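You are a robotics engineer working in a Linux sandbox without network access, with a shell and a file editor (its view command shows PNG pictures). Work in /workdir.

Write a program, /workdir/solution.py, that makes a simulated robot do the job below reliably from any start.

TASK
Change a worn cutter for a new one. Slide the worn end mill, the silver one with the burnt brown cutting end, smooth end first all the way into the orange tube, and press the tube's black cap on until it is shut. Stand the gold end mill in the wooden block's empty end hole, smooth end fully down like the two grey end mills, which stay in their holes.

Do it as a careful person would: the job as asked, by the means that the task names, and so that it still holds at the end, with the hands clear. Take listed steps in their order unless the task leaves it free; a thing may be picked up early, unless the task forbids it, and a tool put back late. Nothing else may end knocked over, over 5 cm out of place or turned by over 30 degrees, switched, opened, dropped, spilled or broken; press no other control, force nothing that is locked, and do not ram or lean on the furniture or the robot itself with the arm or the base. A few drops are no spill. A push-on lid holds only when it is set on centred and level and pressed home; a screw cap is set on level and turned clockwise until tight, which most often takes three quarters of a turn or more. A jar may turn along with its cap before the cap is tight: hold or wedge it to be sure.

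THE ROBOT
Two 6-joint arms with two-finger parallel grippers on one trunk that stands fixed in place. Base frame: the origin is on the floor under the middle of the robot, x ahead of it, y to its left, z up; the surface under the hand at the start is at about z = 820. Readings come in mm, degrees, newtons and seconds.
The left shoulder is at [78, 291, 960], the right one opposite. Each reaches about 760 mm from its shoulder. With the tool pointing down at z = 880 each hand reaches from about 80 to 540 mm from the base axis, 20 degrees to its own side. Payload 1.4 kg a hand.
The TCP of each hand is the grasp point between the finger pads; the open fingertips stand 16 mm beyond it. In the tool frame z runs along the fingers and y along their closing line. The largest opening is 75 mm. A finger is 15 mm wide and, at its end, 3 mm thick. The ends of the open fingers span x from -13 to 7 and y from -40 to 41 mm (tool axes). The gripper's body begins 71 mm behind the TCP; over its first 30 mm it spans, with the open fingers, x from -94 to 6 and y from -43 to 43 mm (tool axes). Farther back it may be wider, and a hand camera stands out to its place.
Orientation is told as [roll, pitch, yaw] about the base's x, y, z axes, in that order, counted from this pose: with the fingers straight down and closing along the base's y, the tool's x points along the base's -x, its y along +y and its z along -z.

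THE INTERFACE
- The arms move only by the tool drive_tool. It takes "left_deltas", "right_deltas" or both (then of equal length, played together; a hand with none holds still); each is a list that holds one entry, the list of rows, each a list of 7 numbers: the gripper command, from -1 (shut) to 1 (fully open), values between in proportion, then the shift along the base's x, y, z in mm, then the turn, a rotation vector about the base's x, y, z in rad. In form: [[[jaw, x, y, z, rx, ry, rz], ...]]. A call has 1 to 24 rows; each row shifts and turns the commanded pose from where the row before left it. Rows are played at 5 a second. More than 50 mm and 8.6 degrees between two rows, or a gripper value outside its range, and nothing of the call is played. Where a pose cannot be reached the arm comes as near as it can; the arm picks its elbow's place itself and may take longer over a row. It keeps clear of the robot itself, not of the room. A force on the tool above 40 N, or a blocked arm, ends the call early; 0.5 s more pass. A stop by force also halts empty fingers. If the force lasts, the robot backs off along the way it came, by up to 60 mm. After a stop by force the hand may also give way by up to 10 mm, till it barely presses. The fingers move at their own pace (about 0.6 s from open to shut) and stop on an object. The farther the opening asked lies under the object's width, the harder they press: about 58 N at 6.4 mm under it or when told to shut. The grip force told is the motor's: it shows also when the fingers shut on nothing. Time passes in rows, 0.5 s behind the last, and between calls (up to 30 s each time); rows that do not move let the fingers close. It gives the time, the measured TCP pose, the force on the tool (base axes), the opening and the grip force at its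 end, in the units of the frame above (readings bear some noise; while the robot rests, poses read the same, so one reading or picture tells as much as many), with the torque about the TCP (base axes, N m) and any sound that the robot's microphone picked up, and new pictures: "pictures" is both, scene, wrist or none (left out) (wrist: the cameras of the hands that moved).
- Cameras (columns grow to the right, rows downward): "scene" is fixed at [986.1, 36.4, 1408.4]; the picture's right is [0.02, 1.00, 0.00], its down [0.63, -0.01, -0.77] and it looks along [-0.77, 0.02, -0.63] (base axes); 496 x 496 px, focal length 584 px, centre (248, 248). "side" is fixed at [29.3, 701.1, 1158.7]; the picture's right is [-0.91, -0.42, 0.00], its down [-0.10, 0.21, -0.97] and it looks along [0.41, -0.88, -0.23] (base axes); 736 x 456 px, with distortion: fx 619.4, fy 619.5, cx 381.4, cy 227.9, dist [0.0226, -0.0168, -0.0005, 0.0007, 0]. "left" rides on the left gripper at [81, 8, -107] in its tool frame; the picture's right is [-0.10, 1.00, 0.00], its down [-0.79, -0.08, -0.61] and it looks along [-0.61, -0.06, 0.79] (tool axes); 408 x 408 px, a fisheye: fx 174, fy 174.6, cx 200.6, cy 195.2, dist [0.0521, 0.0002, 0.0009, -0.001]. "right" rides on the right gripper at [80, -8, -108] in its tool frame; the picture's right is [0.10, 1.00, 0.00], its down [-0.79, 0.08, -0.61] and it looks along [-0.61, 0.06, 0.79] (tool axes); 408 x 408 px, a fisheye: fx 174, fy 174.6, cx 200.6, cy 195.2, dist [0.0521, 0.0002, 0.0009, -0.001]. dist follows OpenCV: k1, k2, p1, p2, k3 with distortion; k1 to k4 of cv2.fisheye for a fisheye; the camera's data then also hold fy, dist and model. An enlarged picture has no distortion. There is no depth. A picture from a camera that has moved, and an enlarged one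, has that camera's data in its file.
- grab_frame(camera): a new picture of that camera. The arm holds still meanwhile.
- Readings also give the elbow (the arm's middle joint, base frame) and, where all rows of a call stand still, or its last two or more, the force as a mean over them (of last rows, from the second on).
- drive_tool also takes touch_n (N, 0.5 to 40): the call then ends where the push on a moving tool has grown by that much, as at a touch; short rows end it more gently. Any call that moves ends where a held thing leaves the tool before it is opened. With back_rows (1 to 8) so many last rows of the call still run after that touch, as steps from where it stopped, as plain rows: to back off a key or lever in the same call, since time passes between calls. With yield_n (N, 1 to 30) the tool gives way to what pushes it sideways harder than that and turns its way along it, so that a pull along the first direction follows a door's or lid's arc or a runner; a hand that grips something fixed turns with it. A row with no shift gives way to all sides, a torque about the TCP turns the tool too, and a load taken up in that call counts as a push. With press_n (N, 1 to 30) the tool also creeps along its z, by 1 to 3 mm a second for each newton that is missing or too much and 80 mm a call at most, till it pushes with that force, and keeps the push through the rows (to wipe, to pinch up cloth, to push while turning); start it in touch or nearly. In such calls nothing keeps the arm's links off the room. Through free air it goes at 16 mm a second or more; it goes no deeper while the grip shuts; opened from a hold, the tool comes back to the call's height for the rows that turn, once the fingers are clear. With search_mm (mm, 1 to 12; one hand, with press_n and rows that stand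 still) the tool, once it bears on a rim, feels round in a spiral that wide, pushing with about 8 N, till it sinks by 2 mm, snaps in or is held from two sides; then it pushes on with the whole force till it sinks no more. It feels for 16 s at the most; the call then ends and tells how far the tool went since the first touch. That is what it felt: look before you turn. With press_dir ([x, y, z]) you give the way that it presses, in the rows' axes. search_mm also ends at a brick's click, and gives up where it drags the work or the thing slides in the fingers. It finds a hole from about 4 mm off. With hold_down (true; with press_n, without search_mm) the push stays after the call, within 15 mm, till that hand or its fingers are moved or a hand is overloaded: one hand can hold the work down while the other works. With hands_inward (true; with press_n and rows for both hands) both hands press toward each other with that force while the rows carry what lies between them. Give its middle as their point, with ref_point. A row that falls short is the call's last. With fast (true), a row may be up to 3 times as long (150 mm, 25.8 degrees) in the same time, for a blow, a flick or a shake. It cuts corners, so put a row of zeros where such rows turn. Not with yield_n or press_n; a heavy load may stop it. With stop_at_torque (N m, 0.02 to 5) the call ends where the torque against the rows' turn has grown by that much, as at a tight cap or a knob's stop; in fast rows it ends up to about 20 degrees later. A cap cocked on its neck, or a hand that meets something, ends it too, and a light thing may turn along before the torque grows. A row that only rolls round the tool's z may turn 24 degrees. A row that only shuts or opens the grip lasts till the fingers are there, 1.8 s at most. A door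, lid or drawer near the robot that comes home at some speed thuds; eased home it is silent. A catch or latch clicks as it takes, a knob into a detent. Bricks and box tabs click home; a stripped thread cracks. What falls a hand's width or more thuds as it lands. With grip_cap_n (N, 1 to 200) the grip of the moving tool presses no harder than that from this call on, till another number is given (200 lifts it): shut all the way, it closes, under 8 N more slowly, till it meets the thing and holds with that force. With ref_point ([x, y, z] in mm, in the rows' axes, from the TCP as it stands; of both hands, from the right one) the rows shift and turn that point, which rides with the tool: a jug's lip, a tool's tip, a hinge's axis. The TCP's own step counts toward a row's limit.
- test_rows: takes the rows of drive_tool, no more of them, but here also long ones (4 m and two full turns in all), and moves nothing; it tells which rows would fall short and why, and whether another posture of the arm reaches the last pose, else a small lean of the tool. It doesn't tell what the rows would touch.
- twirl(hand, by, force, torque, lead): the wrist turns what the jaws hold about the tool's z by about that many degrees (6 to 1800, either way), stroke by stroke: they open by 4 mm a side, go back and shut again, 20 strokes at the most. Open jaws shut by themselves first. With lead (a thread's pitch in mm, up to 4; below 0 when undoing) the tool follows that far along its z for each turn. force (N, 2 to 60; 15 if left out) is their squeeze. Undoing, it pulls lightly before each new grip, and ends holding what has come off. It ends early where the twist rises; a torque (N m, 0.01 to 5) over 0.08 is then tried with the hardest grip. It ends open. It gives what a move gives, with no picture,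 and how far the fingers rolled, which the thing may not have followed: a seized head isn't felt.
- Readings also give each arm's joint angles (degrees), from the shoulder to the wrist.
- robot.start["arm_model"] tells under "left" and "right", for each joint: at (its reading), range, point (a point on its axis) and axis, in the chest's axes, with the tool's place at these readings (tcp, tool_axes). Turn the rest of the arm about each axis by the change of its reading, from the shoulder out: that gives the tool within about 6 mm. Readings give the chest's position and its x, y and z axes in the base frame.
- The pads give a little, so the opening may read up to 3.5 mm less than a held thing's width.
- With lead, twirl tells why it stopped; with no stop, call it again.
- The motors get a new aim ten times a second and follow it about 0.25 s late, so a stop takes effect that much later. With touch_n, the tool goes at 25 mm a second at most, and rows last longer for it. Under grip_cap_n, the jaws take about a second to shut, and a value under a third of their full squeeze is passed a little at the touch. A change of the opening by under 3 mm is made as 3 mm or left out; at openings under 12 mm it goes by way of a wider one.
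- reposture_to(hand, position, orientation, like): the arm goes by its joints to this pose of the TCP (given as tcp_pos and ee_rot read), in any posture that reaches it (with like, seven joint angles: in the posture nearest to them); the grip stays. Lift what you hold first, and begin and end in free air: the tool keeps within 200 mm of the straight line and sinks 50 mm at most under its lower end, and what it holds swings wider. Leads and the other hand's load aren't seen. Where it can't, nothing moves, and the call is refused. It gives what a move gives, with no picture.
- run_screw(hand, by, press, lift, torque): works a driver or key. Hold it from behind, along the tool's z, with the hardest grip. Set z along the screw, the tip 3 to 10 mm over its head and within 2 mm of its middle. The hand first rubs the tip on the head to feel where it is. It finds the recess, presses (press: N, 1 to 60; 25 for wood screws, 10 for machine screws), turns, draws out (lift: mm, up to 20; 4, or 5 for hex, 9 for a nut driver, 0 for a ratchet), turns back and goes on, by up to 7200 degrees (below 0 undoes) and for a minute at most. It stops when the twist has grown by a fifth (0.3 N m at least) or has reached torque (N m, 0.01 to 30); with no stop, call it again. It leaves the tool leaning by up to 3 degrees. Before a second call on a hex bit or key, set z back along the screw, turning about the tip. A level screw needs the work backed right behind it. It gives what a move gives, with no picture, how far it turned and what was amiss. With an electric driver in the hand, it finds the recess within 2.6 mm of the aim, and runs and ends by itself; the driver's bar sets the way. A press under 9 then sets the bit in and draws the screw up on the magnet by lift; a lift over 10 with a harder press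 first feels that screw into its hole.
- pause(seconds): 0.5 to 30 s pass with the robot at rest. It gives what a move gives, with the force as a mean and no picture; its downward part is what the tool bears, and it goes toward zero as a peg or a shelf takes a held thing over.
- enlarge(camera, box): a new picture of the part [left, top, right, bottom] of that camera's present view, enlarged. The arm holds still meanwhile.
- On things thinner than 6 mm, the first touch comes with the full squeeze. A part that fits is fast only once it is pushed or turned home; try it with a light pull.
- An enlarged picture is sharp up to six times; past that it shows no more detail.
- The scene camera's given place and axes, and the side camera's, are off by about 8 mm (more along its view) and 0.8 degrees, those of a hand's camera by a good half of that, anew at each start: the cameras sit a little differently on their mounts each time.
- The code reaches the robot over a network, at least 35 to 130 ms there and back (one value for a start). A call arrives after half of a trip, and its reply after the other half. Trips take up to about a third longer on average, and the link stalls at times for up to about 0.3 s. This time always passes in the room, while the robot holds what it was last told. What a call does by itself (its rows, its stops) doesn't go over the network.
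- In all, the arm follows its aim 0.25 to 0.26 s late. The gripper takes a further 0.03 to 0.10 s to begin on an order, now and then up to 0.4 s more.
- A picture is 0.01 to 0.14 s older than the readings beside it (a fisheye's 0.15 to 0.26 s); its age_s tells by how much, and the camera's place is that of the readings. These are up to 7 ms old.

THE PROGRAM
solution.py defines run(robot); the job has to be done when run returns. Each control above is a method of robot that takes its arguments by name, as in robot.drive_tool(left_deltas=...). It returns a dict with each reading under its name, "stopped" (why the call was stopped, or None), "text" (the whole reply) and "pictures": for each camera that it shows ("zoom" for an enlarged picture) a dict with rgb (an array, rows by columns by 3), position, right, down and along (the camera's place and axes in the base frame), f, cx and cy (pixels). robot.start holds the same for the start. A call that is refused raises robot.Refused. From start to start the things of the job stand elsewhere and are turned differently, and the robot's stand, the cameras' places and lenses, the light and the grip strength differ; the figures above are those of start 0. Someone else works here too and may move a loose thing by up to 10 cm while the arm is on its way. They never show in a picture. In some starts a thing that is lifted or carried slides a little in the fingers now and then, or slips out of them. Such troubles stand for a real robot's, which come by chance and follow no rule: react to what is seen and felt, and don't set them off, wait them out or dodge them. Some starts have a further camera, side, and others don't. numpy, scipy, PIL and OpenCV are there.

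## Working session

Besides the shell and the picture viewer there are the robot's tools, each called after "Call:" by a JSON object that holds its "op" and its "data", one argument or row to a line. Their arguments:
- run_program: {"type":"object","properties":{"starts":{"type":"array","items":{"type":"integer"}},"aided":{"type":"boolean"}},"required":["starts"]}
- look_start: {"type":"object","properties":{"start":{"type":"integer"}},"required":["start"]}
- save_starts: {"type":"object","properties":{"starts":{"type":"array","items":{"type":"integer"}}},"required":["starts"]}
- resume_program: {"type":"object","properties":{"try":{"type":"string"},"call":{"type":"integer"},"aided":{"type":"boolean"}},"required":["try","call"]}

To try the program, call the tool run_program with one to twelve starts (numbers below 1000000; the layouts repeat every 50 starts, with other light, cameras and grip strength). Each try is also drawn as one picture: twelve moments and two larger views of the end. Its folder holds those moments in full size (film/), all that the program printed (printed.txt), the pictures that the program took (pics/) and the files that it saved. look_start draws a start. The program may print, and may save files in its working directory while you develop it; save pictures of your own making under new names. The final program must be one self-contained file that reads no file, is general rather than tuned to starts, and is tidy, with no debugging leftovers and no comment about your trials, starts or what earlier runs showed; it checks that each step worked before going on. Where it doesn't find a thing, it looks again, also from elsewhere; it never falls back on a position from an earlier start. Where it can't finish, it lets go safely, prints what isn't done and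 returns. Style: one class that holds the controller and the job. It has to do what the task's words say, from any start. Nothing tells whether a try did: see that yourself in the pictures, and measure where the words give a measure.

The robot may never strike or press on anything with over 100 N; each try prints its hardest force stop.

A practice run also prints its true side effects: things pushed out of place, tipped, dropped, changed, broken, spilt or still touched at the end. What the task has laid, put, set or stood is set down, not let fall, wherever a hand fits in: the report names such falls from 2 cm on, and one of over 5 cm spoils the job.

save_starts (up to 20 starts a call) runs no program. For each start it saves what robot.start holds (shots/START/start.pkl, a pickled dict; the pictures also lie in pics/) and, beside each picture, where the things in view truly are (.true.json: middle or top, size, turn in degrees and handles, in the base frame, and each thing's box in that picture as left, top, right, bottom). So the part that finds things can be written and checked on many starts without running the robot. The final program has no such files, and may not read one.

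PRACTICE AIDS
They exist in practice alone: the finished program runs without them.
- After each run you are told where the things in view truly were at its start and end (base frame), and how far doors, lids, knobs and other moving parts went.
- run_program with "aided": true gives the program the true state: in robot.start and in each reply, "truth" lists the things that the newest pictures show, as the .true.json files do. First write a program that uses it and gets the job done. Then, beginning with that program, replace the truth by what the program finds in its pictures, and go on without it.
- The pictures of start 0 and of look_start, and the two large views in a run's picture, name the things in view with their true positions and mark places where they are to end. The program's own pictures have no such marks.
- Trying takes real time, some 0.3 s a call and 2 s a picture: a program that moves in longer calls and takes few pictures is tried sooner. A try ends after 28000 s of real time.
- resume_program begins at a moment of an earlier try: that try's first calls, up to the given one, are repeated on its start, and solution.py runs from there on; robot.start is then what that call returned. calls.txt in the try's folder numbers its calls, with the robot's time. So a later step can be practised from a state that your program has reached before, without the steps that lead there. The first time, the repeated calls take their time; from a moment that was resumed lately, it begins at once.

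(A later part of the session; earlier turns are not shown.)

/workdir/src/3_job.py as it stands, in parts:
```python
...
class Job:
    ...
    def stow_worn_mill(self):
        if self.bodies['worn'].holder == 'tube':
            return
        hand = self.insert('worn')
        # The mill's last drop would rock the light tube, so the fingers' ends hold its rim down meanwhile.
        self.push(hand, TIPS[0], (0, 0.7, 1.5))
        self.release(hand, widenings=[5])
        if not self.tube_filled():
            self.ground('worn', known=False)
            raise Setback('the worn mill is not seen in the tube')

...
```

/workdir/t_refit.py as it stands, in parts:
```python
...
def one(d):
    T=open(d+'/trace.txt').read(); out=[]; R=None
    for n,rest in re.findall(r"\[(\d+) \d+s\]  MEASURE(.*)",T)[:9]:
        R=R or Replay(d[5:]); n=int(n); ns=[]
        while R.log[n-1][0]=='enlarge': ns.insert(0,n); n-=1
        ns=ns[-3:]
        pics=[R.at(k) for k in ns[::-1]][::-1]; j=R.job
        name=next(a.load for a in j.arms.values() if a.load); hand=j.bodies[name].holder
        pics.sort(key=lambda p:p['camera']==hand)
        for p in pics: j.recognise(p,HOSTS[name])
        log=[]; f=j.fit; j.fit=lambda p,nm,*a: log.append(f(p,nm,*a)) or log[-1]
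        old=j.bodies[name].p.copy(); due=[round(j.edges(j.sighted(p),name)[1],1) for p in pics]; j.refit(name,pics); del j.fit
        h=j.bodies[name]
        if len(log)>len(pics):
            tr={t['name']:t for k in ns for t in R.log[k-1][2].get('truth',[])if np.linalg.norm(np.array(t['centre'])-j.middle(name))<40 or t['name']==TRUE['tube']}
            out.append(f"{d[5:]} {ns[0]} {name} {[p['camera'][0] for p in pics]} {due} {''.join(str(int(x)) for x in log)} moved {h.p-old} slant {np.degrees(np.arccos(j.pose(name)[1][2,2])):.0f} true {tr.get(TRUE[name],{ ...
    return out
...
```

```bash
cd /workdir && nproc; export OMP_NUM_THREADS=1 && sed -i "s/t.get('truth',\[\])if/XX/; s/if np.linalg.norm(np.array(t\['centre'\])/ if 'centre' in t and np.linalg.norm(np.array(t['centre'])/" t_refit.py && timeout 570 python t_refit.py 026 025 2>&1 | cut -c1-140 | head -60
```

```text
2
025_start11 85 worn ['r', 's', 'l'] [np.float64(0.5), np.float64(0.7), np.float64(0.4)] 001011 moved [-1.4  0.   7.4] slant 8 true 7
025_start11 89 worn ['r', 's', 'l'] [np.float64(0.7), np.float64(0.8), np.float64(0.5)] 001111 moved [-1.3  0.   7.8] slant 7 true 7
025_start17 120 cap ['r', 's', 'l'] [np.float64(0.7), np.float64(0.5), np.float64(0.7)] 101101 moved [ 0.1  0.  -0.2] slant 1 true 1
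025_start18 214 cap ['l', 's', 'r'] [np.float64(0.6), np.float64(0.5), np.float64(0.7)] 101111 moved [-0.3  0.   0.7] slant 2 true 1
025_start25 138 cap ['l', 's', 'r'] [np.float64(0.6), np.float64(0.6), np.float64(0.7)] 101101 moved [-0.1  0.   0.2] slant 3 true 3
025_start25 143 cap ['l', 's', 'r'] [np.float64(0.6), np.float64(0.6), np.float64(0.7)] 101101 moved [-0.  0. -0.] slant 1 true 2
025_start25 147 cap ['l', 's', 'r'] [np.float64(0.6), np.float64(0.5), np.float64(0.7)] 101101 moved [ 0. -0. -0.] slant 1 true 2
025_start25 161 cap ['l', 's', 'r'] [np.float64(0.6), np.float64(0.5), np.float64(0.8)] 100100 moved [ 0.2 -0.   0.1] slant 1 true 2
025_start25 168 cap ['l', 's', 'r'] [np.float64(0.6), np.float64(0.5), np.float64(0.8)] 100101 moved [-0.1 -0.  -0.1] slant 1 true 2
025_start6 186 cap ['l', 's', 'r'] [np.float64(0.7), np.float64(0.6), np.float64(0.7)] 110110 moved [0.  0.  0.2] slant 1 true 0
025_start6 192 cap ['l', 's', 'r'] [np.float64(0.7), np.float64(0.6), np.float64(0.7)] 100100 moved [0.1 0.  0.2] slant 1 true 0
025_start6 209 cap ['l', 's', 'r'] [np.float64(0.7), np.float64(0.6), np.float64(0.7)] 010010 moved [-0.1 -0.   0. ] slant 1 true 0
026_start1 270 gold ['l', 's', 'r'] [np.float64(0.8), np.float64(0.9), np.float64(0.7)] 110110 moved [0.1 0.  0.6] slant 1 true 1
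026_start1 278 gold ['l', 's', 'r'] [np.float64(0.8), np.float64(0.9), np.float64(0.7)] 110110 moved [0.  0.  0.1] slant 1 true 1
026_start11 198 cap ['l', 's', 'r'] [np.float64(0.6), np.float64(0.6), np.float64(0.7)] 101101 moved [-0.  -0.   0.1] slant 1 true 1
026_start11 210 cap ['l', 's', 'r'] [np.float64(0.6), np.float64(0.6), np.float64(0.7)] 101101 moved [-0.   0.   0.1] slant 1 true 1
026_start13 221 cap ['l', 's', 'r'] [np.float64(0.8), np.float64(0.6), np.float64(0.7)] 010111 moved [2.2 0.  4.3] slant 5 true 5
026_start13 225 cap ['l', 's', 'r'] [np.float64(0.8), np.float64(0.6), np.float64(0.7)] 110110 moved [1.5 0.  0.5] slant 2 true 2
026_start13 234 cap ['l', 's', 'r'] [np.float64(0.8), np.float64(0.7), np.float64(0.7)] 110110 moved [2.4 0.  0.9] slant 2 true 2
026_start13 238 cap ['l', 's', 'r'] [np.float64(0.8), np.float64(0.6), np.float64(0.8)] 110110 moved [0.2 0.  0.2] slant 2 true 2
026_start17 179 cap ['r', 's', 'l'] [np.float64(0.7), np.float64(0.5), np.float64(0.7)] 101101 moved [ 0.1 -0.  -0.1] slant 1 true 1
026_start17 283 gold ['l', 's', 'r'] [np.float64(0.7), np.float64(0.8), np.float64(0.6)] 101101 moved [-1.4  0.   5.9] slant 8 true 9
026_start17 288 gold ['l', 's', 'r'] [np.float64(0.8), np.float64(0.9), np.float64(0.7)] 101111 moved [-1.5 -0.3  8.1] slant 10 true 9
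026_start18 208 cap ['l', 's', 'r'] [np.float64(0.7), np.float64(0.5), np.float64(0.7)] 100100 moved [ 0.3 -0.  -0. ] slant 0 true 0
026_start19 141 cap ['l', 's', 'r'] [np.float64(0.7), np.float64(0.7), np.float64(0.7)] 010111 moved [ 2.6 -0.   2.6] slant 1 true 2
026_start19 158 cap ['l', 's', 'r'] [np.float64(0.7), np.float64(0.7), np.float64(0.7)] 110111 moved [ 2.5 -0.   2. ] slant 1 true 1
026_start23 104 worn ['r', 's', 'l'] [np.float64(0.6), np.float64(0.8), np.float64(0.5)] 001111 moved [-3.7  0.   9.6] slant 11 true 11
026_start23 121 worn ['r', 's', 'l'] [np.float64(0.6), np.float64(0.8), np.float64(0.5)] 001111 moved [-2.7  0.   9.4] slant 12 true 12
026_start23 125 worn ['r', 's', 'l'] [np.float64(0.7), np.float64(0.9), np.float64(0.5)] 001011 moved [-1.9 -0.   9.6] slant 12 true 12
026_start23 138 worn ['r', 's', 'l'] [np.float64(0.7), np.float64(0.9), np.float64(0.6)] 001111 moved [-2.3  0.   9.7] slant 11 true 11
026_start23 152 worn ['r', 's', 'l'] [np.float64(0.7), np.float64(0.9), np.float64(0.5)] 001111 moved [-1.6 -0.   9.7] slant 11 true 11
026_start23 164 worn ['r', 's', 'l'] [np.float64(0.7), np.float64(0.9), np.float64(0.5)] 001111 moved [-1.5  0.   9.5] slant 11 true 11
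026_start23 178 worn ['r', 's', 'l'] [np.float64(0.7), np.float64(0.9), np.float64(0.5)] 001110 moved [-1.7  0.   9.4] slant 11 true 11
026_start23 193 worn ['r', 's', 'l'] [np.float64(0.7), np.float64(0.9), np.float64(0.5)] 001111 moved [-1.4  0.   9.3] slant 11 true 11
026_start23 197 worn ['r', 's', 'l'] [np.float64(0.7), np.float64(0.9), np.float64(0.6)] 001111 moved [-1.2 -0.   9.1] slant 11 true 11
026_start5 144 cap ['r', 's', 'l'] [np.float64(0.7), np.float64(0.3), np.float64(0.7)] 101101 moved [ 0.2  0.  -0.3] slant 1 true 0
026_start5 149 cap ['r', 's', 'l'] [np.float64(0.7), np.float64(0.3), np.float64(0.7)] 101101 moved [ 0.2  0.  -0.3] slant 1 true 0
026_start5 164 cap ['r', 's', 'l'] [np.float64(0.7), np.float64(0.4), np.float64(0.7)] 101101 moved [ 0.1  0.  -0.1] slant 1 true 0
026_start5 168 cap ['r', 's', 'l'] [np.float64(0.7), np.float64(0.4), np.float64(0.8)] 101101 moved [ 0.  -0.   0.1] slant 1 true 1
```

Call:
{"op": "run_program", "data": {
  "starts": [2,3,7,8,10,12,15,16,21,24,27,28],
  "aided": true
}}

```text
start 2: the program ran to its end; ended at 622 s after 344 calls; force stops 0; side effects: none; picture: runs/032_start2/film.png
truly, at the start (base frame, mm): worn 12 mm end mill middle [444.0, 100.0, 826.0], turned -90.0 degrees; tube top [499.0, -51.0, 824.0], turned -172.0 degrees; end mill tube middle [499.0, -51.0, 866.0], turned -172.0 degrees; 12 mm end mill middle [559.0, 150.0, 826.0], turned -90.0 degrees; fourth block hole top [720.0, 63.0, 828.0], turned -90.0 degrees; tube cap middle [460.0, 10.0, 829.0], turned -90.0 degrees; tool holder middle [462.0, 503.0, 1087.0], turned -90.0 degrees; tool holder middle [549.0, 511.0, 1082.0], turned -90.0 degrees; 12 mm end mill middle [720.0, 177.0, 869.0], turned -90.0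 degrees; 12 mm end mill middle [720.0, 101.0, 869.0], turned -50.0 degrees
truly, at the end (base frame, mm): worn 12 mm end mill middle [499.0, -50.0, 865.0], turned 65.0 degrees; tube top [500.0, -51.0, 824.0], turned -172.0 degrees; end mill tube middle [500.0, -51.0, 866.0], turned -172.0 degrees; 12 mm end mill middle [719.0, 64.0, 869.0], turned 106.0 degrees; fourth block hole top [720.0, 63.0, 828.0], turned -90.0 degrees; tool holder middle [462.0, 503.0, 1087.0], turned -90.0 degrees
truly, parts that move: bench scale tare button slides from 0 (shut) to 2 (open) mm: -0 at the start, -0 to -0 on the way, -0 at the end; measure button slides from 0 (shut) to 4 (open) mm: -0 at the start, -0 to -0 on the way, -0 at the end
Done.

start 3: the program ran to its end; ended at 451 s after 280 calls; force stops 0; side effects: none; picture: runs/032_start3/film.png
truly, at the start (base frame, mm): worn 12 mm end mill middle [344.0, 100.0, 826.0], turned -90.0 degrees; tube top [398.0, -117.0, 824.0], turned -130.0 degrees; end mill tube middle [398.0, -117.0, 866.0], turned -130.0 degrees; 12 mm end mill middle [459.0, 150.0, 826.0], turned -90.0 degrees; fourth block hole top [620.0, 63.0, 828.0], turned -90.0 degrees; tube cap middle [360.0, 10.0, 829.0], turned -90.0 degrees; 12 mm end mill middle [620.0, 177.0, 869.0], turned -90.0 degrees; 12 mm end mill middle [620.0, 101.0, 869.0], turned -50.0 degrees; end mill block middle [620.0, 120.0, 838.0], turned -90.0 degrees; collet nut middle [620.0, 320.0, 927.0], turned -90.0 degrees; collet middle [626.0, -140.0, 844.0], turned -90.0 degrees; collet middle [626.0, -192.0, 844.0], turned -90.0 degrees; collet middle [626.0, -244.0, 844.0], turned -90.0 degrees; tool holder middle [449.0, 511.0, 1082.0],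 turned -90.0 degrees; collet chuck middle [620.0, 320.0, 882.0], turned -90.0 degrees; collet tray middle [650.0, -190.0, 829.0], turned -88.0 degrees
truly, at the end (base frame, mm): worn 12 mm end mill middle [396.0, -116.0, 865.0], turned 111.0 degrees; tube top [398.0, -117.0, 824.0], turned -127.0 degrees; end mill tube middle [398.0, -117.0, 866.0], turned -127.0 degrees; 12 mm end mill middle [621.0, 64.0, 869.0], turned 158.0 degrees; fourth block hole top [620.0, 63.0, 828.0], turned -90.0 degrees; tube cap middle [398.0, -117.0, 906.0], turned -107.0 degrees
truly, parts that move: bench scale tare button slides from 0 (shut) to 2 (open) mm: -0 at the start, -0 to -0 on the way, -0 at the end; measure button slides from 0 (shut) to 4 (open) mm: -0 at the start, -0 to -0 on the way, -0 at the end; runout button slides from 0 (shut) to 4 (open) mm: -0 at the start, -0 to -0 on the way, -0 at the end; cool button slides from 0 (shut) to 4 (open) mm: -0 at the start, -0 to -0 on the way, -0 at the end; main switch turns from 0 (shut) to 90 (open) degrees: 90 at the start, 90 to 90 on the way, 90 at the end; clamp switch turns from 0 (shut) to 90 (open) degrees: 0 at the start, 0 to 0 on the way, 0 at the end
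Done.

start 7: the program ran to its end; ended at 520 s after 289 calls; force stops 0; side effects: none; picture: runs/032_start7/film.png
truly, at the start (base frame, mm): worn 12 mm end mill middle [394.0, 50.0, 826.0], turned -90.0 degrees; tube top [501.0, 8.0, 824.0], turned 86.0 degrees; end mill tube middle [501.0, 8.0, 866.0], turned 86.0 degrees; 12 mm end mill middle [509.0, 100.0, 826.0], turned -90.0 degrees; fourth block hole top [670.0, 13.0, 828.0], turned -90.0 degrees; tube cap middle [410.0, -40.0, 829.0], turned -90.0 degrees; tool holder middle [412.0, 453.0, 1087.0], turned -90.0 degrees; collet middle [676.0, -190.0, 844.0], turned -90.0 degrees; collet middle [676.0, -242.0, 844.0], turned -90.0 degrees; tool holder middle [499.0, 461.0, 1082.0], turned -90.0 degrees; collet middle [676.0, -294.0, 844.0], turned -90.0 degrees; 12 mm end mill middle [670.0, 127.0, 869.0], turned -90.0 degrees; 12 mm end mill middle [670.0, 51.0, 869.0], turned -50.0 degrees
truly, at the end (base frame, mm): worn 12 mm end mill middle [498.0, 10.0, 865.0], turned 72.0 degrees; tube top [499.0, 9.0, 824.0], turned 86.0 degrees; end mill tube middle [499.0, 9.0, 866.0], turned 86.0 degrees; 12 mm end mill middle [670.0, 13.0, 869.0], turned 155.0 degrees; fourth block hole top [670.0, 13.0, 828.0], turned -90.0 degrees; tool holder middle [412.0, 453.0, 1087.0], turned -90.0 degrees
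truly, parts that move: bench scale tare button slides from 0 (shut) to 2 (open) mm: -0 at the start, -0 to -0 on the way, -0 at the end; measure button slides from 0 (shut) to 4 (open) mm: -0 at the start, -0 to -0 on the way, -0 at the end; runout button slides from 0 (shut) to 4 (open) mm: -0 at the start, -0 to -0 on the way, -0 at the end; cool button slides from 0 (shut) to 4 (open) mm: -0 at the start, -0 to -0 on the way, -0 at the end; main switch turns from 0 (shut) to 90 (open) degrees: 90 at the start, 90 to 90 on the way, 90 at the end
Done.

start 8: the program ran to its end; ended at 675 s after 367 calls; force stops 0; side effects: none; picture: runs/032_start8/film.png
truly, at the start (base frame, mm): worn 12 mm end mill middle [394.0, 50.0, 826.0], turned -90.0 degrees; tube top [409.0, -94.0, 824.0], turned 73.0 degrees; end mill tube middle [409.0, -94.0, 866.0], turned 73.0 degrees; 12 mm end mill middle [509.0, 100.0, 826.0], turned -90.0 degrees; fourth block hole top [670.0, 13.0, 828.0], turned -90.0 degrees; tube cap middle [410.0, -40.0, 829.0], turned -90.0 degrees; tool holder middle [412.0, 453.0, 1087.0], turned -90.0 degrees; tool holder middle [499.0, 461.0, 1082.0], turned -90.0 degrees; 12 mm end mill middle [670.0, 127.0, 869.0], turned -90.0 degrees; collet nut middle [670.0, 270.0, 927.0], turned -90.0 degrees; 12 mm end mill middle [670.0, 51.0, 869.0], turned -50.0 degrees; collet chuck middle [670.0, 270.0, 882.0], turned -90.0 degrees; collet middle [676.0, -190.0, 844.0], turned -90.0 degrees; end mill block middle [670.0, 70.0, 838.0], turned -90.0 degrees; collet middle [676.0, -242.0, 844.0], turned -90.0 degrees; collet middle [676.0, -294.0, 844.0], turned -90.0 degrees
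truly, at the end (base frame, mm): worn 12 mm end mill middle [406.0, -91.0, 865.0], turned 139.0 degrees; tube top [407.0, -92.0, 824.0], turned 73.0 degrees; end mill tube middle [407.0, -92.0, 866.0], turned 73.0 degrees; 12 mm end mill middle [668.0, 12.0, 869.0], turned 163.0 degrees; fourth block hole top [670.0, 13.0, 828.0], turned -90.0 degrees; tool holder middle [499.0, 461.0, 1082.0], turned -90.0 degrees; tube cap middle [407.0, -91.0, 906.0], turned -64.0 degrees
truly, parts that move: bench scale tare button slides from 0 (shut) to 2 (open) mm: -0 at the start, -0 to -0 on the way, -0 at the end; measure button slides from 0 (shut) to 4 (open) mm: -0 at the start, -0 to -0 on the way, -0 at the end; runout button slides from 0 (shut) to 4 (open) mm: -0 at the start, -0 to -0 on the way, -0 at the end
Setback: the fingers have lost the worn.
Setback: the fingers have lost the worn.
Done.

start 10: the program ran to its end; ended at 608 s after 358 calls; force stops 0; side effects: none; picture: runs/032_start10/film.png
truly, at the start (base frame, mm): worn 12 mm end mill middle [394.0, 50.0, 826.0], turned -90.0 degrees; tube top [403.0, -98.0, 824.0], turned 93.0 degrees; end mill tube middle [403.0, -98.0, 866.0], turned 93.0 degrees; 12 mm end mill middle [508.0, 100.0, 826.0], turned -90.0 degrees; fourth block hole top [670.0, 13.0, 828.0], turned -90.0 degrees; tool holder middle [412.0, 454.0, 1087.0], turned -90.0 degrees; tool holder middle [499.0, 461.0, 1082.0], turned -90.0 degrees; tube cap middle [410.0, -40.0, 829.0], turned -90.0 degrees; tool holder middle [604.0, 467.0, 1090.0], turned -90.0 degrees; collet nut middle [670.0, 270.0, 927.0], turned -90.0 degrees
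truly, at the end (base frame, mm): worn 12 mm end mill middle [402.0, -98.0, 865.0], turned -104.0 degrees; tube top [402.0, -96.0, 824.0], turned 93.0 degrees; end mill tube middle [402.0, -96.0, 866.0], turned 93.0 degrees; 12 mm end mill middle [670.0, 14.0, 869.0], turned 63.0 degrees; fourth block hole top [670.0, 13.0, 828.0], turned -90.0 degrees; tool holder middle [412.0, 454.0, 1087.0], turned -90.0 degrees; tool holder middle [499.0, 461.0, 1082.0], turned -90.0 degrees; tube cap middle [402.0, -96.0, 906.0], turned -65.0 degrees; tool holder middle [604.0, 467.0, 1090.0], turned -90.0 degrees
truly, parts that move: bench scale tare button slides from 0 (shut) to 2 (open) mm: -0 at the start, -0 to -0 on the way, -0 at the end; measure button slides from 0 (shut) to 4 (open) mm: -0 at the start, -0 to -0 on the way, -0 at the end; main switch turns from 0 (shut) to 90 (open) degrees: 90 at the start, 90 to 90 on the way, 90 at the end; clamp switch turns from 0 (shut) to 90 (open) degrees: 0 at the start, 0 to 0 on the way, 0 at the end
Setback: the fingers have lost the worn.
Setback: the fingers have lost the worn.
Setback: the fingers have lost the gold.
Done.

start 12: the program ran to its end; ended at 501 s after 290 calls; force stops 0; side effects: none; picture: runs/032_start12/film.png
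truly, at the start (base frame, mm): worn 12 mm end mill middle [444.0, 50.0, 826.0], turned -90.0 degrees; tube top [468.0, -163.0, 824.0], turned 69.0 degrees; end mill tube middle [468.0, -163.0, 866.0], turned 69.0 degrees; 12 mm end mill middle [559.0, 100.0, 826.0], turned -90.0 degrees; fourth block hole top [720.0, 13.0, 828.0], turned -90.0 degrees; tool holder middle [462.0, 453.0, 1087.0], turned -90.0 degrees; tool holder middle [549.0, 461.0, 1082.0], turned -90.0 degrees; tube cap middle [460.0, -40.0, 829.0], turned -90.0 degrees; tool holder middle [654.0, 467.0, 1090.0], turned -90.0 degrees
truly, at the end (base frame, mm): worn 12 mm end mill middle [465.0, -162.0, 865.0], turned 55.0 degrees; tube top [467.0, -163.0, 824.0], turned 69.0 degrees; end mill tube middle [467.0, -163.0, 866.0], turned 69.0 degrees; 12 mm end mill middle [723.0, 13.0, 869.0], turned 130.0 degrees; fourth block hole top [722.0, 13.0, 828.0], turned -89.0 degrees; tube cap middle [467.0, -163.0, 906.0], turned -103.0 degrees; tool holder middle [462.0, 453.0, 1087.0], turned -90.0 degrees; tool holder middle [549.0, 461.0, 1082.0], turned -90.0 degrees; 12 mm end mill middle [720.0, 127.0, 869.0], turned -89.0 degrees; 12 mm end mill middle [721.0, 51.0, 869.0], turned -49.0 degrees; collet nut middle [720.0, 270.0, 927.0], turned -90.0 degrees
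truly, parts that move: bench scale tare button slides from 0 (shut) to 2 (open) mm: -0 at the start, -0 to -0 on the way, -0 at the end
Done.

start 15: the program ran to its end; ended at 464 s after 271 calls; force stops 0; side effects: none; picture: runs/032_start15/film.png
truly, at the start (base frame, mm): worn 12 mm end mill middle [344.0, 100.0, 826.0], turned -90.0 degrees; tube top [430.0, 3.0, 824.0], turned 74.0 degrees; end mill tube middle [430.0, 3.0, 866.0], turned 74.0 degrees; 12 mm end mill middle [459.0, 150.0, 826.0], turned -90.0 degrees; fourth block hole top [620.0, 63.0, 828.0], turned -90.0 degrees; tube cap middle [360.0, 10.0, 829.0], turned -90.0 degrees; 12 mm end mill middle [620.0, 177.0, 869.0], turned -90.0 degrees; 12 mm end mill middle [620.0, 101.0, 869.0], turned -50.0 degrees; tool holder middle [362.0, 503.0, 1087.0], turned -90.0 degrees; end mill block middle [620.0, 120.0, 838.0], turned -90.0 degrees; collet nut middle [620.0, 320.0, 927.0], turned -90.0 degrees; tool holder middle [449.0, 511.0, 1082.0], turned -90.0 degrees; collet chuck middle [620.0, 320.0, 882.0], turned -90.0 degrees; collet middle [626.0, -140.0, 844.0], turned -90.0 degrees; collet middle [626.0, -192.0, 844.0], turned -90.0 degrees
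truly, at the end (base frame, mm): worn 12 mm end mill middle [427.0, 3.0, 865.0], turned 142.0 degrees; tube top [429.0, 4.0, 824.0], turned 74.0 degrees; end mill tube middle [429.0, 4.0, 866.0], turned 74.0 degrees; 12 mm end mill middle [619.0, 64.0, 869.0], turned 157.0 degrees; fourth block hole top [620.0, 63.0, 828.0], turned -90.0 degrees; tool holder middle [362.0, 503.0, 1087.0], turned -90.0 degrees; tool holder middle [449.0, 511.0, 1082.0], turned -90.0 degrees; tool holder middle [554.0, 517.0, 1090.0], turned -90.0 degrees
truly, parts that move: bench scale tare button slides from 0 (shut) to 2 (open) mm: -0 at the start, -0 to -0 on the way, -0 at the end; measure button slides from 0 (shut) to 4 (open) mm: -0 at the start, -0 to -0 on the way, -0 at the end; main switch turns from 0 (shut) to 90 (open) degrees: 90 at the start, 90 to 90 on the way, 90 at the end; clamp switch turns from 0 (shut) to 90 (open) degrees: 0 at the start, 0 to 0 on the way, 0 at the end
Setback: the fingers have lost the gold.
Done.

start 16: the program ran to its end; ended at 563 s after 314 calls; force stops 0; side effects: none; picture: runs/032_start16/film.png
truly, at the start (base frame, mm): worn 12 mm end mill middle [344.0, 50.0, 826.0], turned -90.0 degrees; tube top [427.0, -185.0, 824.0], turned 89.0 degrees; end mill tube middle [427.0, -185.0, 866.0], turned 89.0 degrees; 12 mm end mill middle [459.0, 100.0, 826.0], turned -90.0 degrees; fourth block hole top [620.0, 13.0, 828.0], turned -90.0 degrees; tube cap middle [360.0, -40.0, 829.0], turned -90.0 degrees; tool holder middle [362.0, 453.0, 1087.0], turned -90.0 degrees; collet middle [626.0, -190.0, 844.0], turned -90.0 degrees; collet middle [626.0, -242.0, 844.0], turned -90.0 degrees; 12 mm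 end mill middle [620.0, 127.0, 869.0], turned -90.0 degrees; 12 mm end mill middle [620.0, 51.0, 869.0], turned -50.0 degrees; collet middle [626.0, -294.0, 844.0], turned -90.0 degrees; tool holder middle [449.0, 461.0, 1082.0], turned -90.0 degrees; end mill block middle [620.0, 70.0, 838.0], turned -90.0 degrees; collet nut middle [620.0, 270.0, 927.0], turned -90.0 degrees; collet tray middle [650.0, -240.0, 829.0], turned -88.0 degrees
truly, at the end (base frame, mm): worn 12 mm end mill middle [425.0, -187.0, 865.0], turned 125.0 degrees; tube top [426.0, -185.0, 824.0], turned 89.0 degrees; end mill tube middle [426.0, -185.0, 866.0], turned 89.0 degrees; 12 mm end mill middle [619.0, 13.0, 869.0], turned 124.0 degrees; fourth block hole top [620.0, 13.0, 828.0], turned -90.0 degrees; tube cap middle [426.0, -185.0, 906.0], turned -116.0 degrees; tool holder middle [554.0, 467.0, 1090.0], turned -90.0 degrees
truly, parts that move: bench scale tare button slides from 0 (shut) to 2 (open) mm: -0 at the start, -0 to -0 on the way, -0 at the end; measure button slides from 0 (shut) to 4 (open) mm: -0 at the start, -0 to -0 on the way, -0 at the end; main switch turns from 0 (shut) to 90 (open) degrees: 90 at the start, 90 to 90 on the way, 90 at the end; runout button slides from 0 (shut) to 4 (open) mm: -0 at the start, -0 to -0 on the way, -0 at the end; clamp switch turns from 0 (shut) to 90 (open) degrees: 0 at the start, 0 to 0 on the way, 0 at the end
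Setback: the fingers have lost the worn.
Done.

start 21: the program ran to its end; ended at 667 s after 367 calls; force stops 0; side effects: none; picture: runs/032_start21/film.png
truly, at the start (base frame, mm): worn 12 mm end mill middle [444.0, 100.0, 826.0], turned -90.0 degrees; tube top [434.0, -65.0, 824.0], turned 51.0 degrees; end mill tube middle [434.0, -65.0, 866.0], turned 51.0 degrees; 12 mm end mill middle [559.0, 150.0, 826.0], turned -90.0 degrees; fourth block hole top [720.0, 63.0, 828.0], turned -90.0 degrees; tube cap middle [460.0, 10.0, 829.0], turned -90.0 degrees; tool holder middle [462.0, 503.0, 1087.0], turned -90.0 degrees; tool holder middle [549.0, 511.0, 1082.0], turned -90.0 degrees
truly, at the end (base frame, mm): worn 12 mm end mill middle [431.0, -62.0, 865.0], turned 121.0 degrees; tube top [433.0, -63.0, 824.0], turned 51.0 degrees; end mill tube middle [433.0, -63.0, 866.0], turned 51.0 degrees; 12 mm end mill middle [722.0, 64.0, 869.0], turned -104.0 degrees; fourth block hole top [721.0, 63.0, 828.0], turned -90.0 degrees; tool holder middle [462.0, 503.0, 1087.0], turned -90.0 degrees; tool holder middle [549.0, 511.0, 1082.0], turned -90.0 degrees
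truly, parts that move: bench scale tare button slides from 0 (shut) to 2 (open) mm: -0 at the start, -0 to -0 on the way, -0 at the end
Setback: the fingers have lost the worn.
Setback: the fingers have lost the worn.
Setback: the fingers have lost the gold.
Done.

start 24: the program ran to its end; ended at 733 s after 408 calls; force stops 0; side effects: none; picture: runs/032_start24/film.png
truly, at the start (base frame, mm): worn 12 mm end mill middle [394.0, 50.0, 826.0], turned -90.0 degrees; tube top [480.0, -97.0, 824.0], turned -82.0 degrees; end mill tube middle [480.0, -97.0, 866.0], turned -82.0 degrees; 12 mm end mill middle [509.0, 100.0, 826.0], turned -90.0 degrees; fourth block hole top [670.0, 13.0, 828.0], turned -90.0 degrees; tube cap middle [410.0, -40.0, 829.0], turned -90.0 degrees; tool holder middle [412.0, 453.0, 1087.0], turned -90.0 degrees; collet middle [676.0, -190.0, 844.0], turned -90.0 degrees; tool holder middle [499.0, 461.0, 1082.0], turned -90.0 degrees; collet middle [676.0, -242.0, 844.0], turned -90.0 degrees; 12 mm end mill middle [670.0, 127.0, 869.0], turned -90.0 degrees; collet middle [676.0, -294.0, 844.0], turned -90.0 degrees; 12 mm end mill middle [670.0, 51.0, 869.0], turned -50.0 degrees
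truly, at the end (base frame, mm): worn 12 mm end mill middle [478.0, -97.0, 865.0], turned 60.0 degrees; tube top [479.0, -97.0, 824.0], turned -82.0 degrees; end mill tube middle [479.0, -97.0, 866.0], turned -82.0 degrees; 12 mm end mill middle [669.0, 12.0, 869.0], turned 123.0 degrees; fourth block hole top [670.0, 13.0, 828.0], turned -90.0 degrees; tube cap middle [479.0, -97.0, 906.0], turned -74.0 degrees; 12 mm end mill middle [670.0, 127.0, 869.0], turned -90.0 degrees; 12 mm end mill middle [670.0, 51.0, 869.0], turned -50.0 degrees; collet nut middle [670.0, 270.0, 927.0], turned -90.0 degrees; end mill block middle [670.0, 70.0, 838.0], turned -90.0 degrees; collet chuck middle [670.0, 270.0, 882.0], turned -90.0 degrees
truly, parts that move: bench scale tare button slides from 0 (shut) to 2 (open) mm: -0 at the start, -0 to -0 on the way, -0 at the end; main switch turns from 0 (shut) to 90 (open) degrees: 90 at the start, 90 to 90 on the way, 90 at the end
Done.

start 27: the program ran to its end; ended at 459 s after 271 calls; force stops 0; side effects: none; picture: runs/032_start27/film.png
truly, at the start (base frame, mm): worn 12 mm end mill middle [344.0, 50.0, 826.0], turned -90.0 degrees; tube top [416.0, -130.0, 824.0], turned -109.0 degrees; end mill tube middle [416.0, -130.0, 866.0], turned -109.0 degrees; 12 mm end mill middle [459.0, 100.0, 826.0], turned -90.0 degrees; fourth block hole top [620.0, 13.0, 828.0], turned -90.0 degrees; tube cap middle [360.0, -40.0, 829.0], turned -90.0 degrees; collet middle [626.0, -190.0, 844.0], turned -90.0 degrees; tool holder middle [362.0, 453.0, 1087.0], turned -90.0 degrees; collet middle [626.0, -242.0, 844.0], turned -90.0 degrees; 12 mm end mill middle [620.0, 51.0, 869.0], turned -50.0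 degrees; 12 mm end mill middle [620.0, 127.0, 869.0], turned -90.0 degrees; collet middle [626.0, -294.0, 844.0], turned -90.0 degrees; end mill block middle [620.0, 70.0, 838.0], turned -90.0 degrees; collet nut middle [620.0, 270.0, 927.0], turned -90.0 degrees; collet tray middle [650.0, -240.0, 829.0], turned -88.0 degrees; tool holder middle [449.0, 461.0, 1082.0], turned -90.0 degrees
truly, at the end (base frame, mm): worn 12 mm end mill middle [415.0, -131.0, 865.0], turned 131.0 degrees; tube top [416.0, -131.0, 824.0], turned -110.0 degrees; end mill tube middle [416.0, -131.0, 866.0], turned -110.0 degrees; 12 mm end mill middle [621.0, 12.0, 869.0], turned 138.0 degrees; fourth block hole top [620.0, 13.0, 828.0], turned -90.0 degrees; tube cap middle [416.0, -131.0, 906.0], turned -140.0 degrees
truly, parts that move: bench scale tare button slides from 0 (shut) to 2 (open) mm: -0 at the start, -0 to -0 on the way, -0 at the end; main switch turns from 0 (shut) to 90 (open) degrees: 90 at the start, 90 to 90 on the way, 90 at the end; clamp switch turns from 0 (shut) to 90 (open) degrees: 0 at the start, 0 to 0 on the way, 0 at the end
Done.

start 28: the program ran to its end; ended at 472 s after 285 calls; force stops 0; side effects: none; picture: runs/032_start28/film.png
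truly, at the start (base frame, mm): worn 12 mm end mill middle [344.0, 50.0, 826.0], turned -90.0 degrees; tube top [442.0, -104.0, 824.0], turned -84.0 degrees; end mill tube middle [442.0, -104.0, 866.0], turned -84.0 degrees; 12 mm end mill middle [459.0, 100.0, 826.0], turned -90.0 degrees; fourth block hole top [620.0, 13.0, 828.0], turned -90.0 degrees; tool holder middle [362.0, 453.0, 1087.0], turned -90.0 degrees; tube cap middle [360.0, -40.0, 829.0], turned -90.0 degrees; tool holder middle [449.0, 461.0, 1082.0], turned -90.0 degrees; tool holder middle [554.0, 467.0, 1090.0], turned -90.0 degrees; collet middle [626.0, -190.0, 844.0], turned -90.0 degrees; collet middle [626.0, -242.0, 844.0], turned -90.0 degrees; collet middle [626.0, -294.0, 844.0], turned -90.0 degrees; collet tray middle [650.0, -240.0, 829.0], turned -88.0 degrees; 12 mm end mill middle [620.0, 51.0, 869.0], turned -50.0 degrees; collet middle [676.0, -190.0, 844.0], turned -90.0 degrees; end mill block middle [620.0, 70.0, 838.0], turned -90.0 degrees
truly, at the end (base frame, mm): worn 12 mm end mill middle [441.0, -106.0, 865.0], turned 133.0 degrees; tube top [441.0, -104.0, 824.0], turned -84.0 degrees; end mill tube middle [441.0, -104.0, 866.0], turned -84.0 degrees; 12 mm end mill middle [621.0, 13.0, 869.0], turned -165.0 degrees; fourth block hole top [620.0, 13.0, 828.0], turned -90.0 degrees; tool holder middle [362.0, 453.0, 1087.0], turned -90.0 degrees; tool holder middle [449.0, 461.0, 1082.0], turned -90.0 degrees; tool holder middle [554.0, 467.0, 1090.0], turned -90.0 degrees; tube cap middle [441.0, -105.0, 906.0], turned -93.0 degrees
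truly, parts that move: bench scale tare button slides from 0 (shut) to 2 (open) mm: -0 at the start, -0 to -0 on the way, -0 at the end; runout button slides from 0 (shut) to 4 (open) mm: -0 at the start, -0 to -0 on the way, -0 at the end; main switch turns from 0 (shut) to 90 (open) degrees: 90 at the start, 90 to 90 on the way, 90 at the end
Done.
```

```bash
cd /workdir && export OMP_NUM_THREADS=1 && for d in runs/032*; do echo ${d:14} $(grep PEEK $d/trace.txt | sed -E 's/.*PEEK//; s/\.0//g; s/[][ ]//g' | tr '\n' '|') $(grep -c "DIP.*False" $d/trace.txt); done; grep -h -A3 "PRESS" runs/032_start21/trace.txt runs/032_start8/trace.txt | grep push | cut -c1-120 | head -12; python t_picks2.py 032 | cut -d' ' -f1-4,6- | sed 's/032_start//'
```

```text
10 (403,-99,888,1),(403,-98,866,0)|(403,-100,865,0),(403,-98,866,0)| 1
12 (467,-162,887,0),(468,-163,866,0)|(467,-162,865,0),(468,-163,866,0)| 0
15 (428,2,887,1),(430,3,866,0)|(428,2,865,0),(430,3,866,0)| 0
16 (427,-186,887,0),(427,-185,866,0)|(426,-187,865,0),(427,-185,866,0)| 0
2 (498,-50,884,0),(499,-51,866,0)|(498,-51,865,0),(499,-51,866,0)| 2
21 (432,-65,884,0),(434,-65,866,0)|(432,-63,866,2),(434,-63,866,2)| 0
24 (478,-96,889,1),(480,-97,866,0)|(478,-96,865,0),(479,-97,866,0)| 3
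27 (416,-132,891,1),(416,-130,866,0)|(415,-131,865,0),(416,-130,866,0)| 0
28 (442,-105,889,1),(442,-104,866,0)|(442,-108,866,3),(442,-106,866,3)| 0
3 (397,-118,886,1),(398,-117,866,0)|(397,-116,865,0),(399,-117,866,0)| 1
7 (498,9,885,0),(500,8,866,0)|(499,9,865,0),(500,8,866,0)| 0
8 (408,-94,888,0),(409,-94,866,1)|(408,-94,865,0),(409,-94,866,0)| 0
[150 270s]   push [-1.9 -0.3  1.1] F [-0.1 -0.3 -0.5] aim-q [-0.1 -0.1 -0.1 -0.2 -0.2 -0.1]
[151 271s]   push [-2.2 -0.2  0.6] F [ 0.5 -1.3  0.5] aim-q [-0.2  0.3  0.1  1.2 -0.2 -0.2]
[152 272s]   push [-1.4  0.7  0.3] F [-1.   0.6  0.7] aim-q [-0.1  0.6  0.6  2.5 -0.  -0.2]
[213 376s]   push [-1.2  2.6  5.1] F [-8.7  7.9 -1.9] aim-q [-0.   0.2  0.7 -0.1 -0.1  0. ]
[214 377s]   push [0.1 2.  4.2] F [-1.5  0.7  0.5] aim-q [-0.   0.5  0.6  1.  -0.1 -0. ]
[215 379s]   push [-1.5  2.4  4.3] F [-5.   4.   0.4] aim-q [-0.1  0.7  1.5  0.8 -0.2 -0. ]
[156 285s]   push [-4.2 -1.9  2.1] F [0.5 2.4 0.5] aim-q [-0.1  0.  -0.1  0.  -0.1 -0.1]
[157 286s]   push [-4.6 -1.9  1.5] F [1.3 1.7 0. ] aim-q [-0.   0.2  0.1  1.5 -0.  -0. ]
[158 287s]   push [-4.9 -2.   1. ] F [2.5 2.3 1.3] aim-q [-0.   0.5  0.3  3.2  0.  -0.1]
[224 396s]   push [-1.5  2.   5.5] F [-0.4 -0.4  1.1] aim-q [-0.1  0.2  0.1  0.6  0.  -0.1]
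[225 397s]   push [-1.9  1.2  4.6] F [-1.7  0.6  0.2] aim-q [-0.2  0.7  0.1  1.8  0.  -0. ]
[226 398s]   push [-1.2  2.   4.5] F [-0.8  1.   1.1] aim-q [-0.1  1.   0.6  2.4  0.2  0.1]
-30 80 0.8 12 worn l [66.5, 77.3] 11.1 
-30 80 1.4 8 worn r [66.5, 77.3] 11.1 
-30 80 1.8 24 worn l [65.4, 76.3] 11.0 
-30 80 2.1 28 worn r [65.1, 75.9] 11.0 
-30 80 3.4 27 worn r [63.7, 74.5] 10.9 
-30 80 4.2 16 worn r [65.9, 76.6] 10.9 LOST+2
-30 80 4.9 16 worn r [67.3, 78.1] 10.9 
-25 75 1.9 28 gold r [61.7, 73.0] 11.0 
-25 75 4.3 8 gold r [62.7, 74.0] 11.1 
-25 80 1.2 15 worn r [67.0, 78.3] 11.0 
-25 80 2.6 10 worn r [67.0, 78.3] 10.7 
-20 75 0.7 21 gold l [64.6, 76.3] 10.9 LOST+2
-20 75 1.3 2 gold l [62.5, 74.3] 11.0 
-20 75 1.4 12 gold r [63.0, 74.8] 11.1 
-20 75 1.6 21 gold l [64.9, 76.7] 10.9 
-20 75 2.9 7 gold r [62.9, 74.7] 11.0 
-20 75 3.4 27 gold r [61.2, 72.9] 10.9 
-20 75 3.9 15 gold r [64.4, 76.2] 11.2 LOST+1
-20 75 4.1 15 gold r [63.9, 75.7] 11.0 
-20 75 4.3 24 gold r [63.3, 75.0] 11.0 
-20 75 4.6 3 gold r [63.2, 74.9] 11.0 
-20 75 5.0 16 gold r [64.1, 75.8] 10.9 
-20 75 6.3 10 gold r [63.4, 75.1] 10.7 
-20 80 0.9 2 worn l [68.5, 80.3] 11.0 
-20 80 0.9 7 worn l [69.0, 80.8] 11.0 
-20 80 1.4 21 worn l [66.6, 78.3] 10.9 LOST+2
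-20 80 1.8 21 worn l [67.5, 79.2] 10.9 
-20 80 3.1 3 worn r [67.6, 79.4] 11.0 
12 42 1.1 28 worn l [45.1, 32.8] 10.9 
12 42 1.3 27 worn l [44.4, 32.2] 10.9 
12 42 1.3 28 gold l [46.2, 33.9] 10.9 
12 42 1.5 16 gold l [45.9, 33.7] 10.9 
12 42 1.5 24 worn l [44.3, 32.1] 11.0 
12 42 2.0 16 worn l [44.8, 32.5] 10.9 
22 12 1.4 10 worn r [13.0, 1.5] 10.7 LOST+2
22 12 1.7 10 worn r [11.9, 0.3] 10.7 LOST+2
22 42 1.2 15 gold l [41.5, 30.0] 11.0 
22 42 1.2 8 worn l [41.9, 30.3] 10.7 LOST+3
22 42 1.4 2 worn l [43.3, 31.7] 10.6 
22 42 1.6 21 worn l [43.0, 31.4] 10.6 
22 42 1.7 10 gold l [40.8, 29.3] 10.7 LOST+6
22 42 1.7 27 gold l [42.8, 31.2] 10.9 
22 42 1.8 24 gold l [42.0, 30.4] 11.0 
22 42 1.9 21 worn l [42.9, 31.3] 10.6 LOST+2
34 27 1.4 21 gold l [24.2, 13.9] 10.6 
34 42 0.9 8 worn l [38.1, 27.7] 10.7 LOST+2
34 42 1.0 8 gold l [38.4, 28.0] 10.7 
34 42 1.1 2 gold l [38.7, 28.3] 10.8 
34 42 1.1 21 gold l [39.3, 28.8] 10.9 
34 42 1.8 12 gold l [38.8, 28.4] 10.7 
34 42 1.9 7 worn l [38.0, 27.7] 10.7 
34 42 2.0 3 gold l [39.7, 29.2] 10.8 
34 42 2.7 12 worn l [38.4, 28.0] 10.7 
34 57 4.3 10 worn r [52.4, 42.1] 10.7 
34 72 0.8 8 worn l [69.1, 58.7] 10.7 
34 72 2.7 7 gold l [70.0, 59.6] 10.7 
```

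```bash
cd /workdir && sed -i 's/self.release(hand, widenings=\[5\])/self.release(hand, widenings=[4])/' src/3_job.py && for r in 2 24 3 10; do echo == $r; grep -E "MEASURE|DIP|trim" runs/032_start$r/trace.txt | grep -B2 -E "DIP.*False" | cut -c1-75; done; grep -h DEPTH runs/032*/trace.txt | awk '{printf "%s %s %s; ",$4,$5,$NF}'
```

```text
== 2
[169 311s]  MEASURE landing [-0.42, 0.69] h 9.2 slant 0.6 held [10.5 -0.  2
[172 322s]  trim 3 [0.03, 0.13]
[181 331s] DIP cap False [ 1.6  0.7 -1. ]
--
[191 353s]  trim 5 [-0.06, -0.17]
[194 353s]  MEASURE landing [0.26, -0.23] h 6.6 slant 0.9 held [11.2 -0.  2
[202 362s] DIP cap False [ 2.1  0.8 -2.2]
== 24
[160 268s]  MEASURE landing [0.04, -0.56] h 10.1 slant 1.4 held [ 3.3  0.  
[171 304s]  trim 11 [0.16, 0.08]
[178 310s] DIP cap False [-0.8 -0.7 -1.5]
--
[307 550s]  MEASURE landing [-0.09, -0.51] h 10.6 slant 1.7 held [66.5  0.2
[308 554s]  trim 1 [-0.14, 0.14]
[317 563s] DIP gold False [-0.2  0.6  0.4]
--
[349 639s]  MEASURE landing [0.25, -0.81] h 13.7 slant 1.3 held [66.5  0.2 
[351 646s]  trim 2 [-0.21, -0.13]
[362 658s] DIP gold False [-0.1 -0.2  0.5]
== 3
[116 192s]  MEASURE landing [1.49, -0.01] h 20.4 slant 3.2 held [ 3.3 -0.  
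[120 196s]  MEASURE landing [0.08, -0.05] h 8.0 slant 1.3 held [ 3.5 -0.  1
[128 204s] DIP cap False [ 1.2  0.5 -1. ]
== 10
[205 369s]  trim 9 [0.01, 0.28]
[208 369s]  MEASURE landing [-0.0, 0.16] h 10.1 slant 1.0 held [ 7.2 -0.  1
[217 378s] DIP cap False [ 0.1 -2.1 -1.1]
cap 14.51 0.2; gold 27.22 0.4; cap 14.46 0.0; gold 27.19 0.2; cap 14.54 0.4; gold 26.93 0.1; cap 14.39 0.5; gold 26.84 0.2; cap 14.75 0.1; gold 27.1 0.4; cap 14.67 0.4; gold 27.5 0.6; cap 14.6 0.1; gold 26.7 0.7; cap 14.79 0.1; gold 26.94 0.2; cap 14.68 0.1; gold 27.14 0.1; cap 14.35 0.0; gold 26.95 0.1; cap 14.61 0.4; gold 27.16 0.2; cap 14.52 0.3; gold 27.55 0.3; 
```

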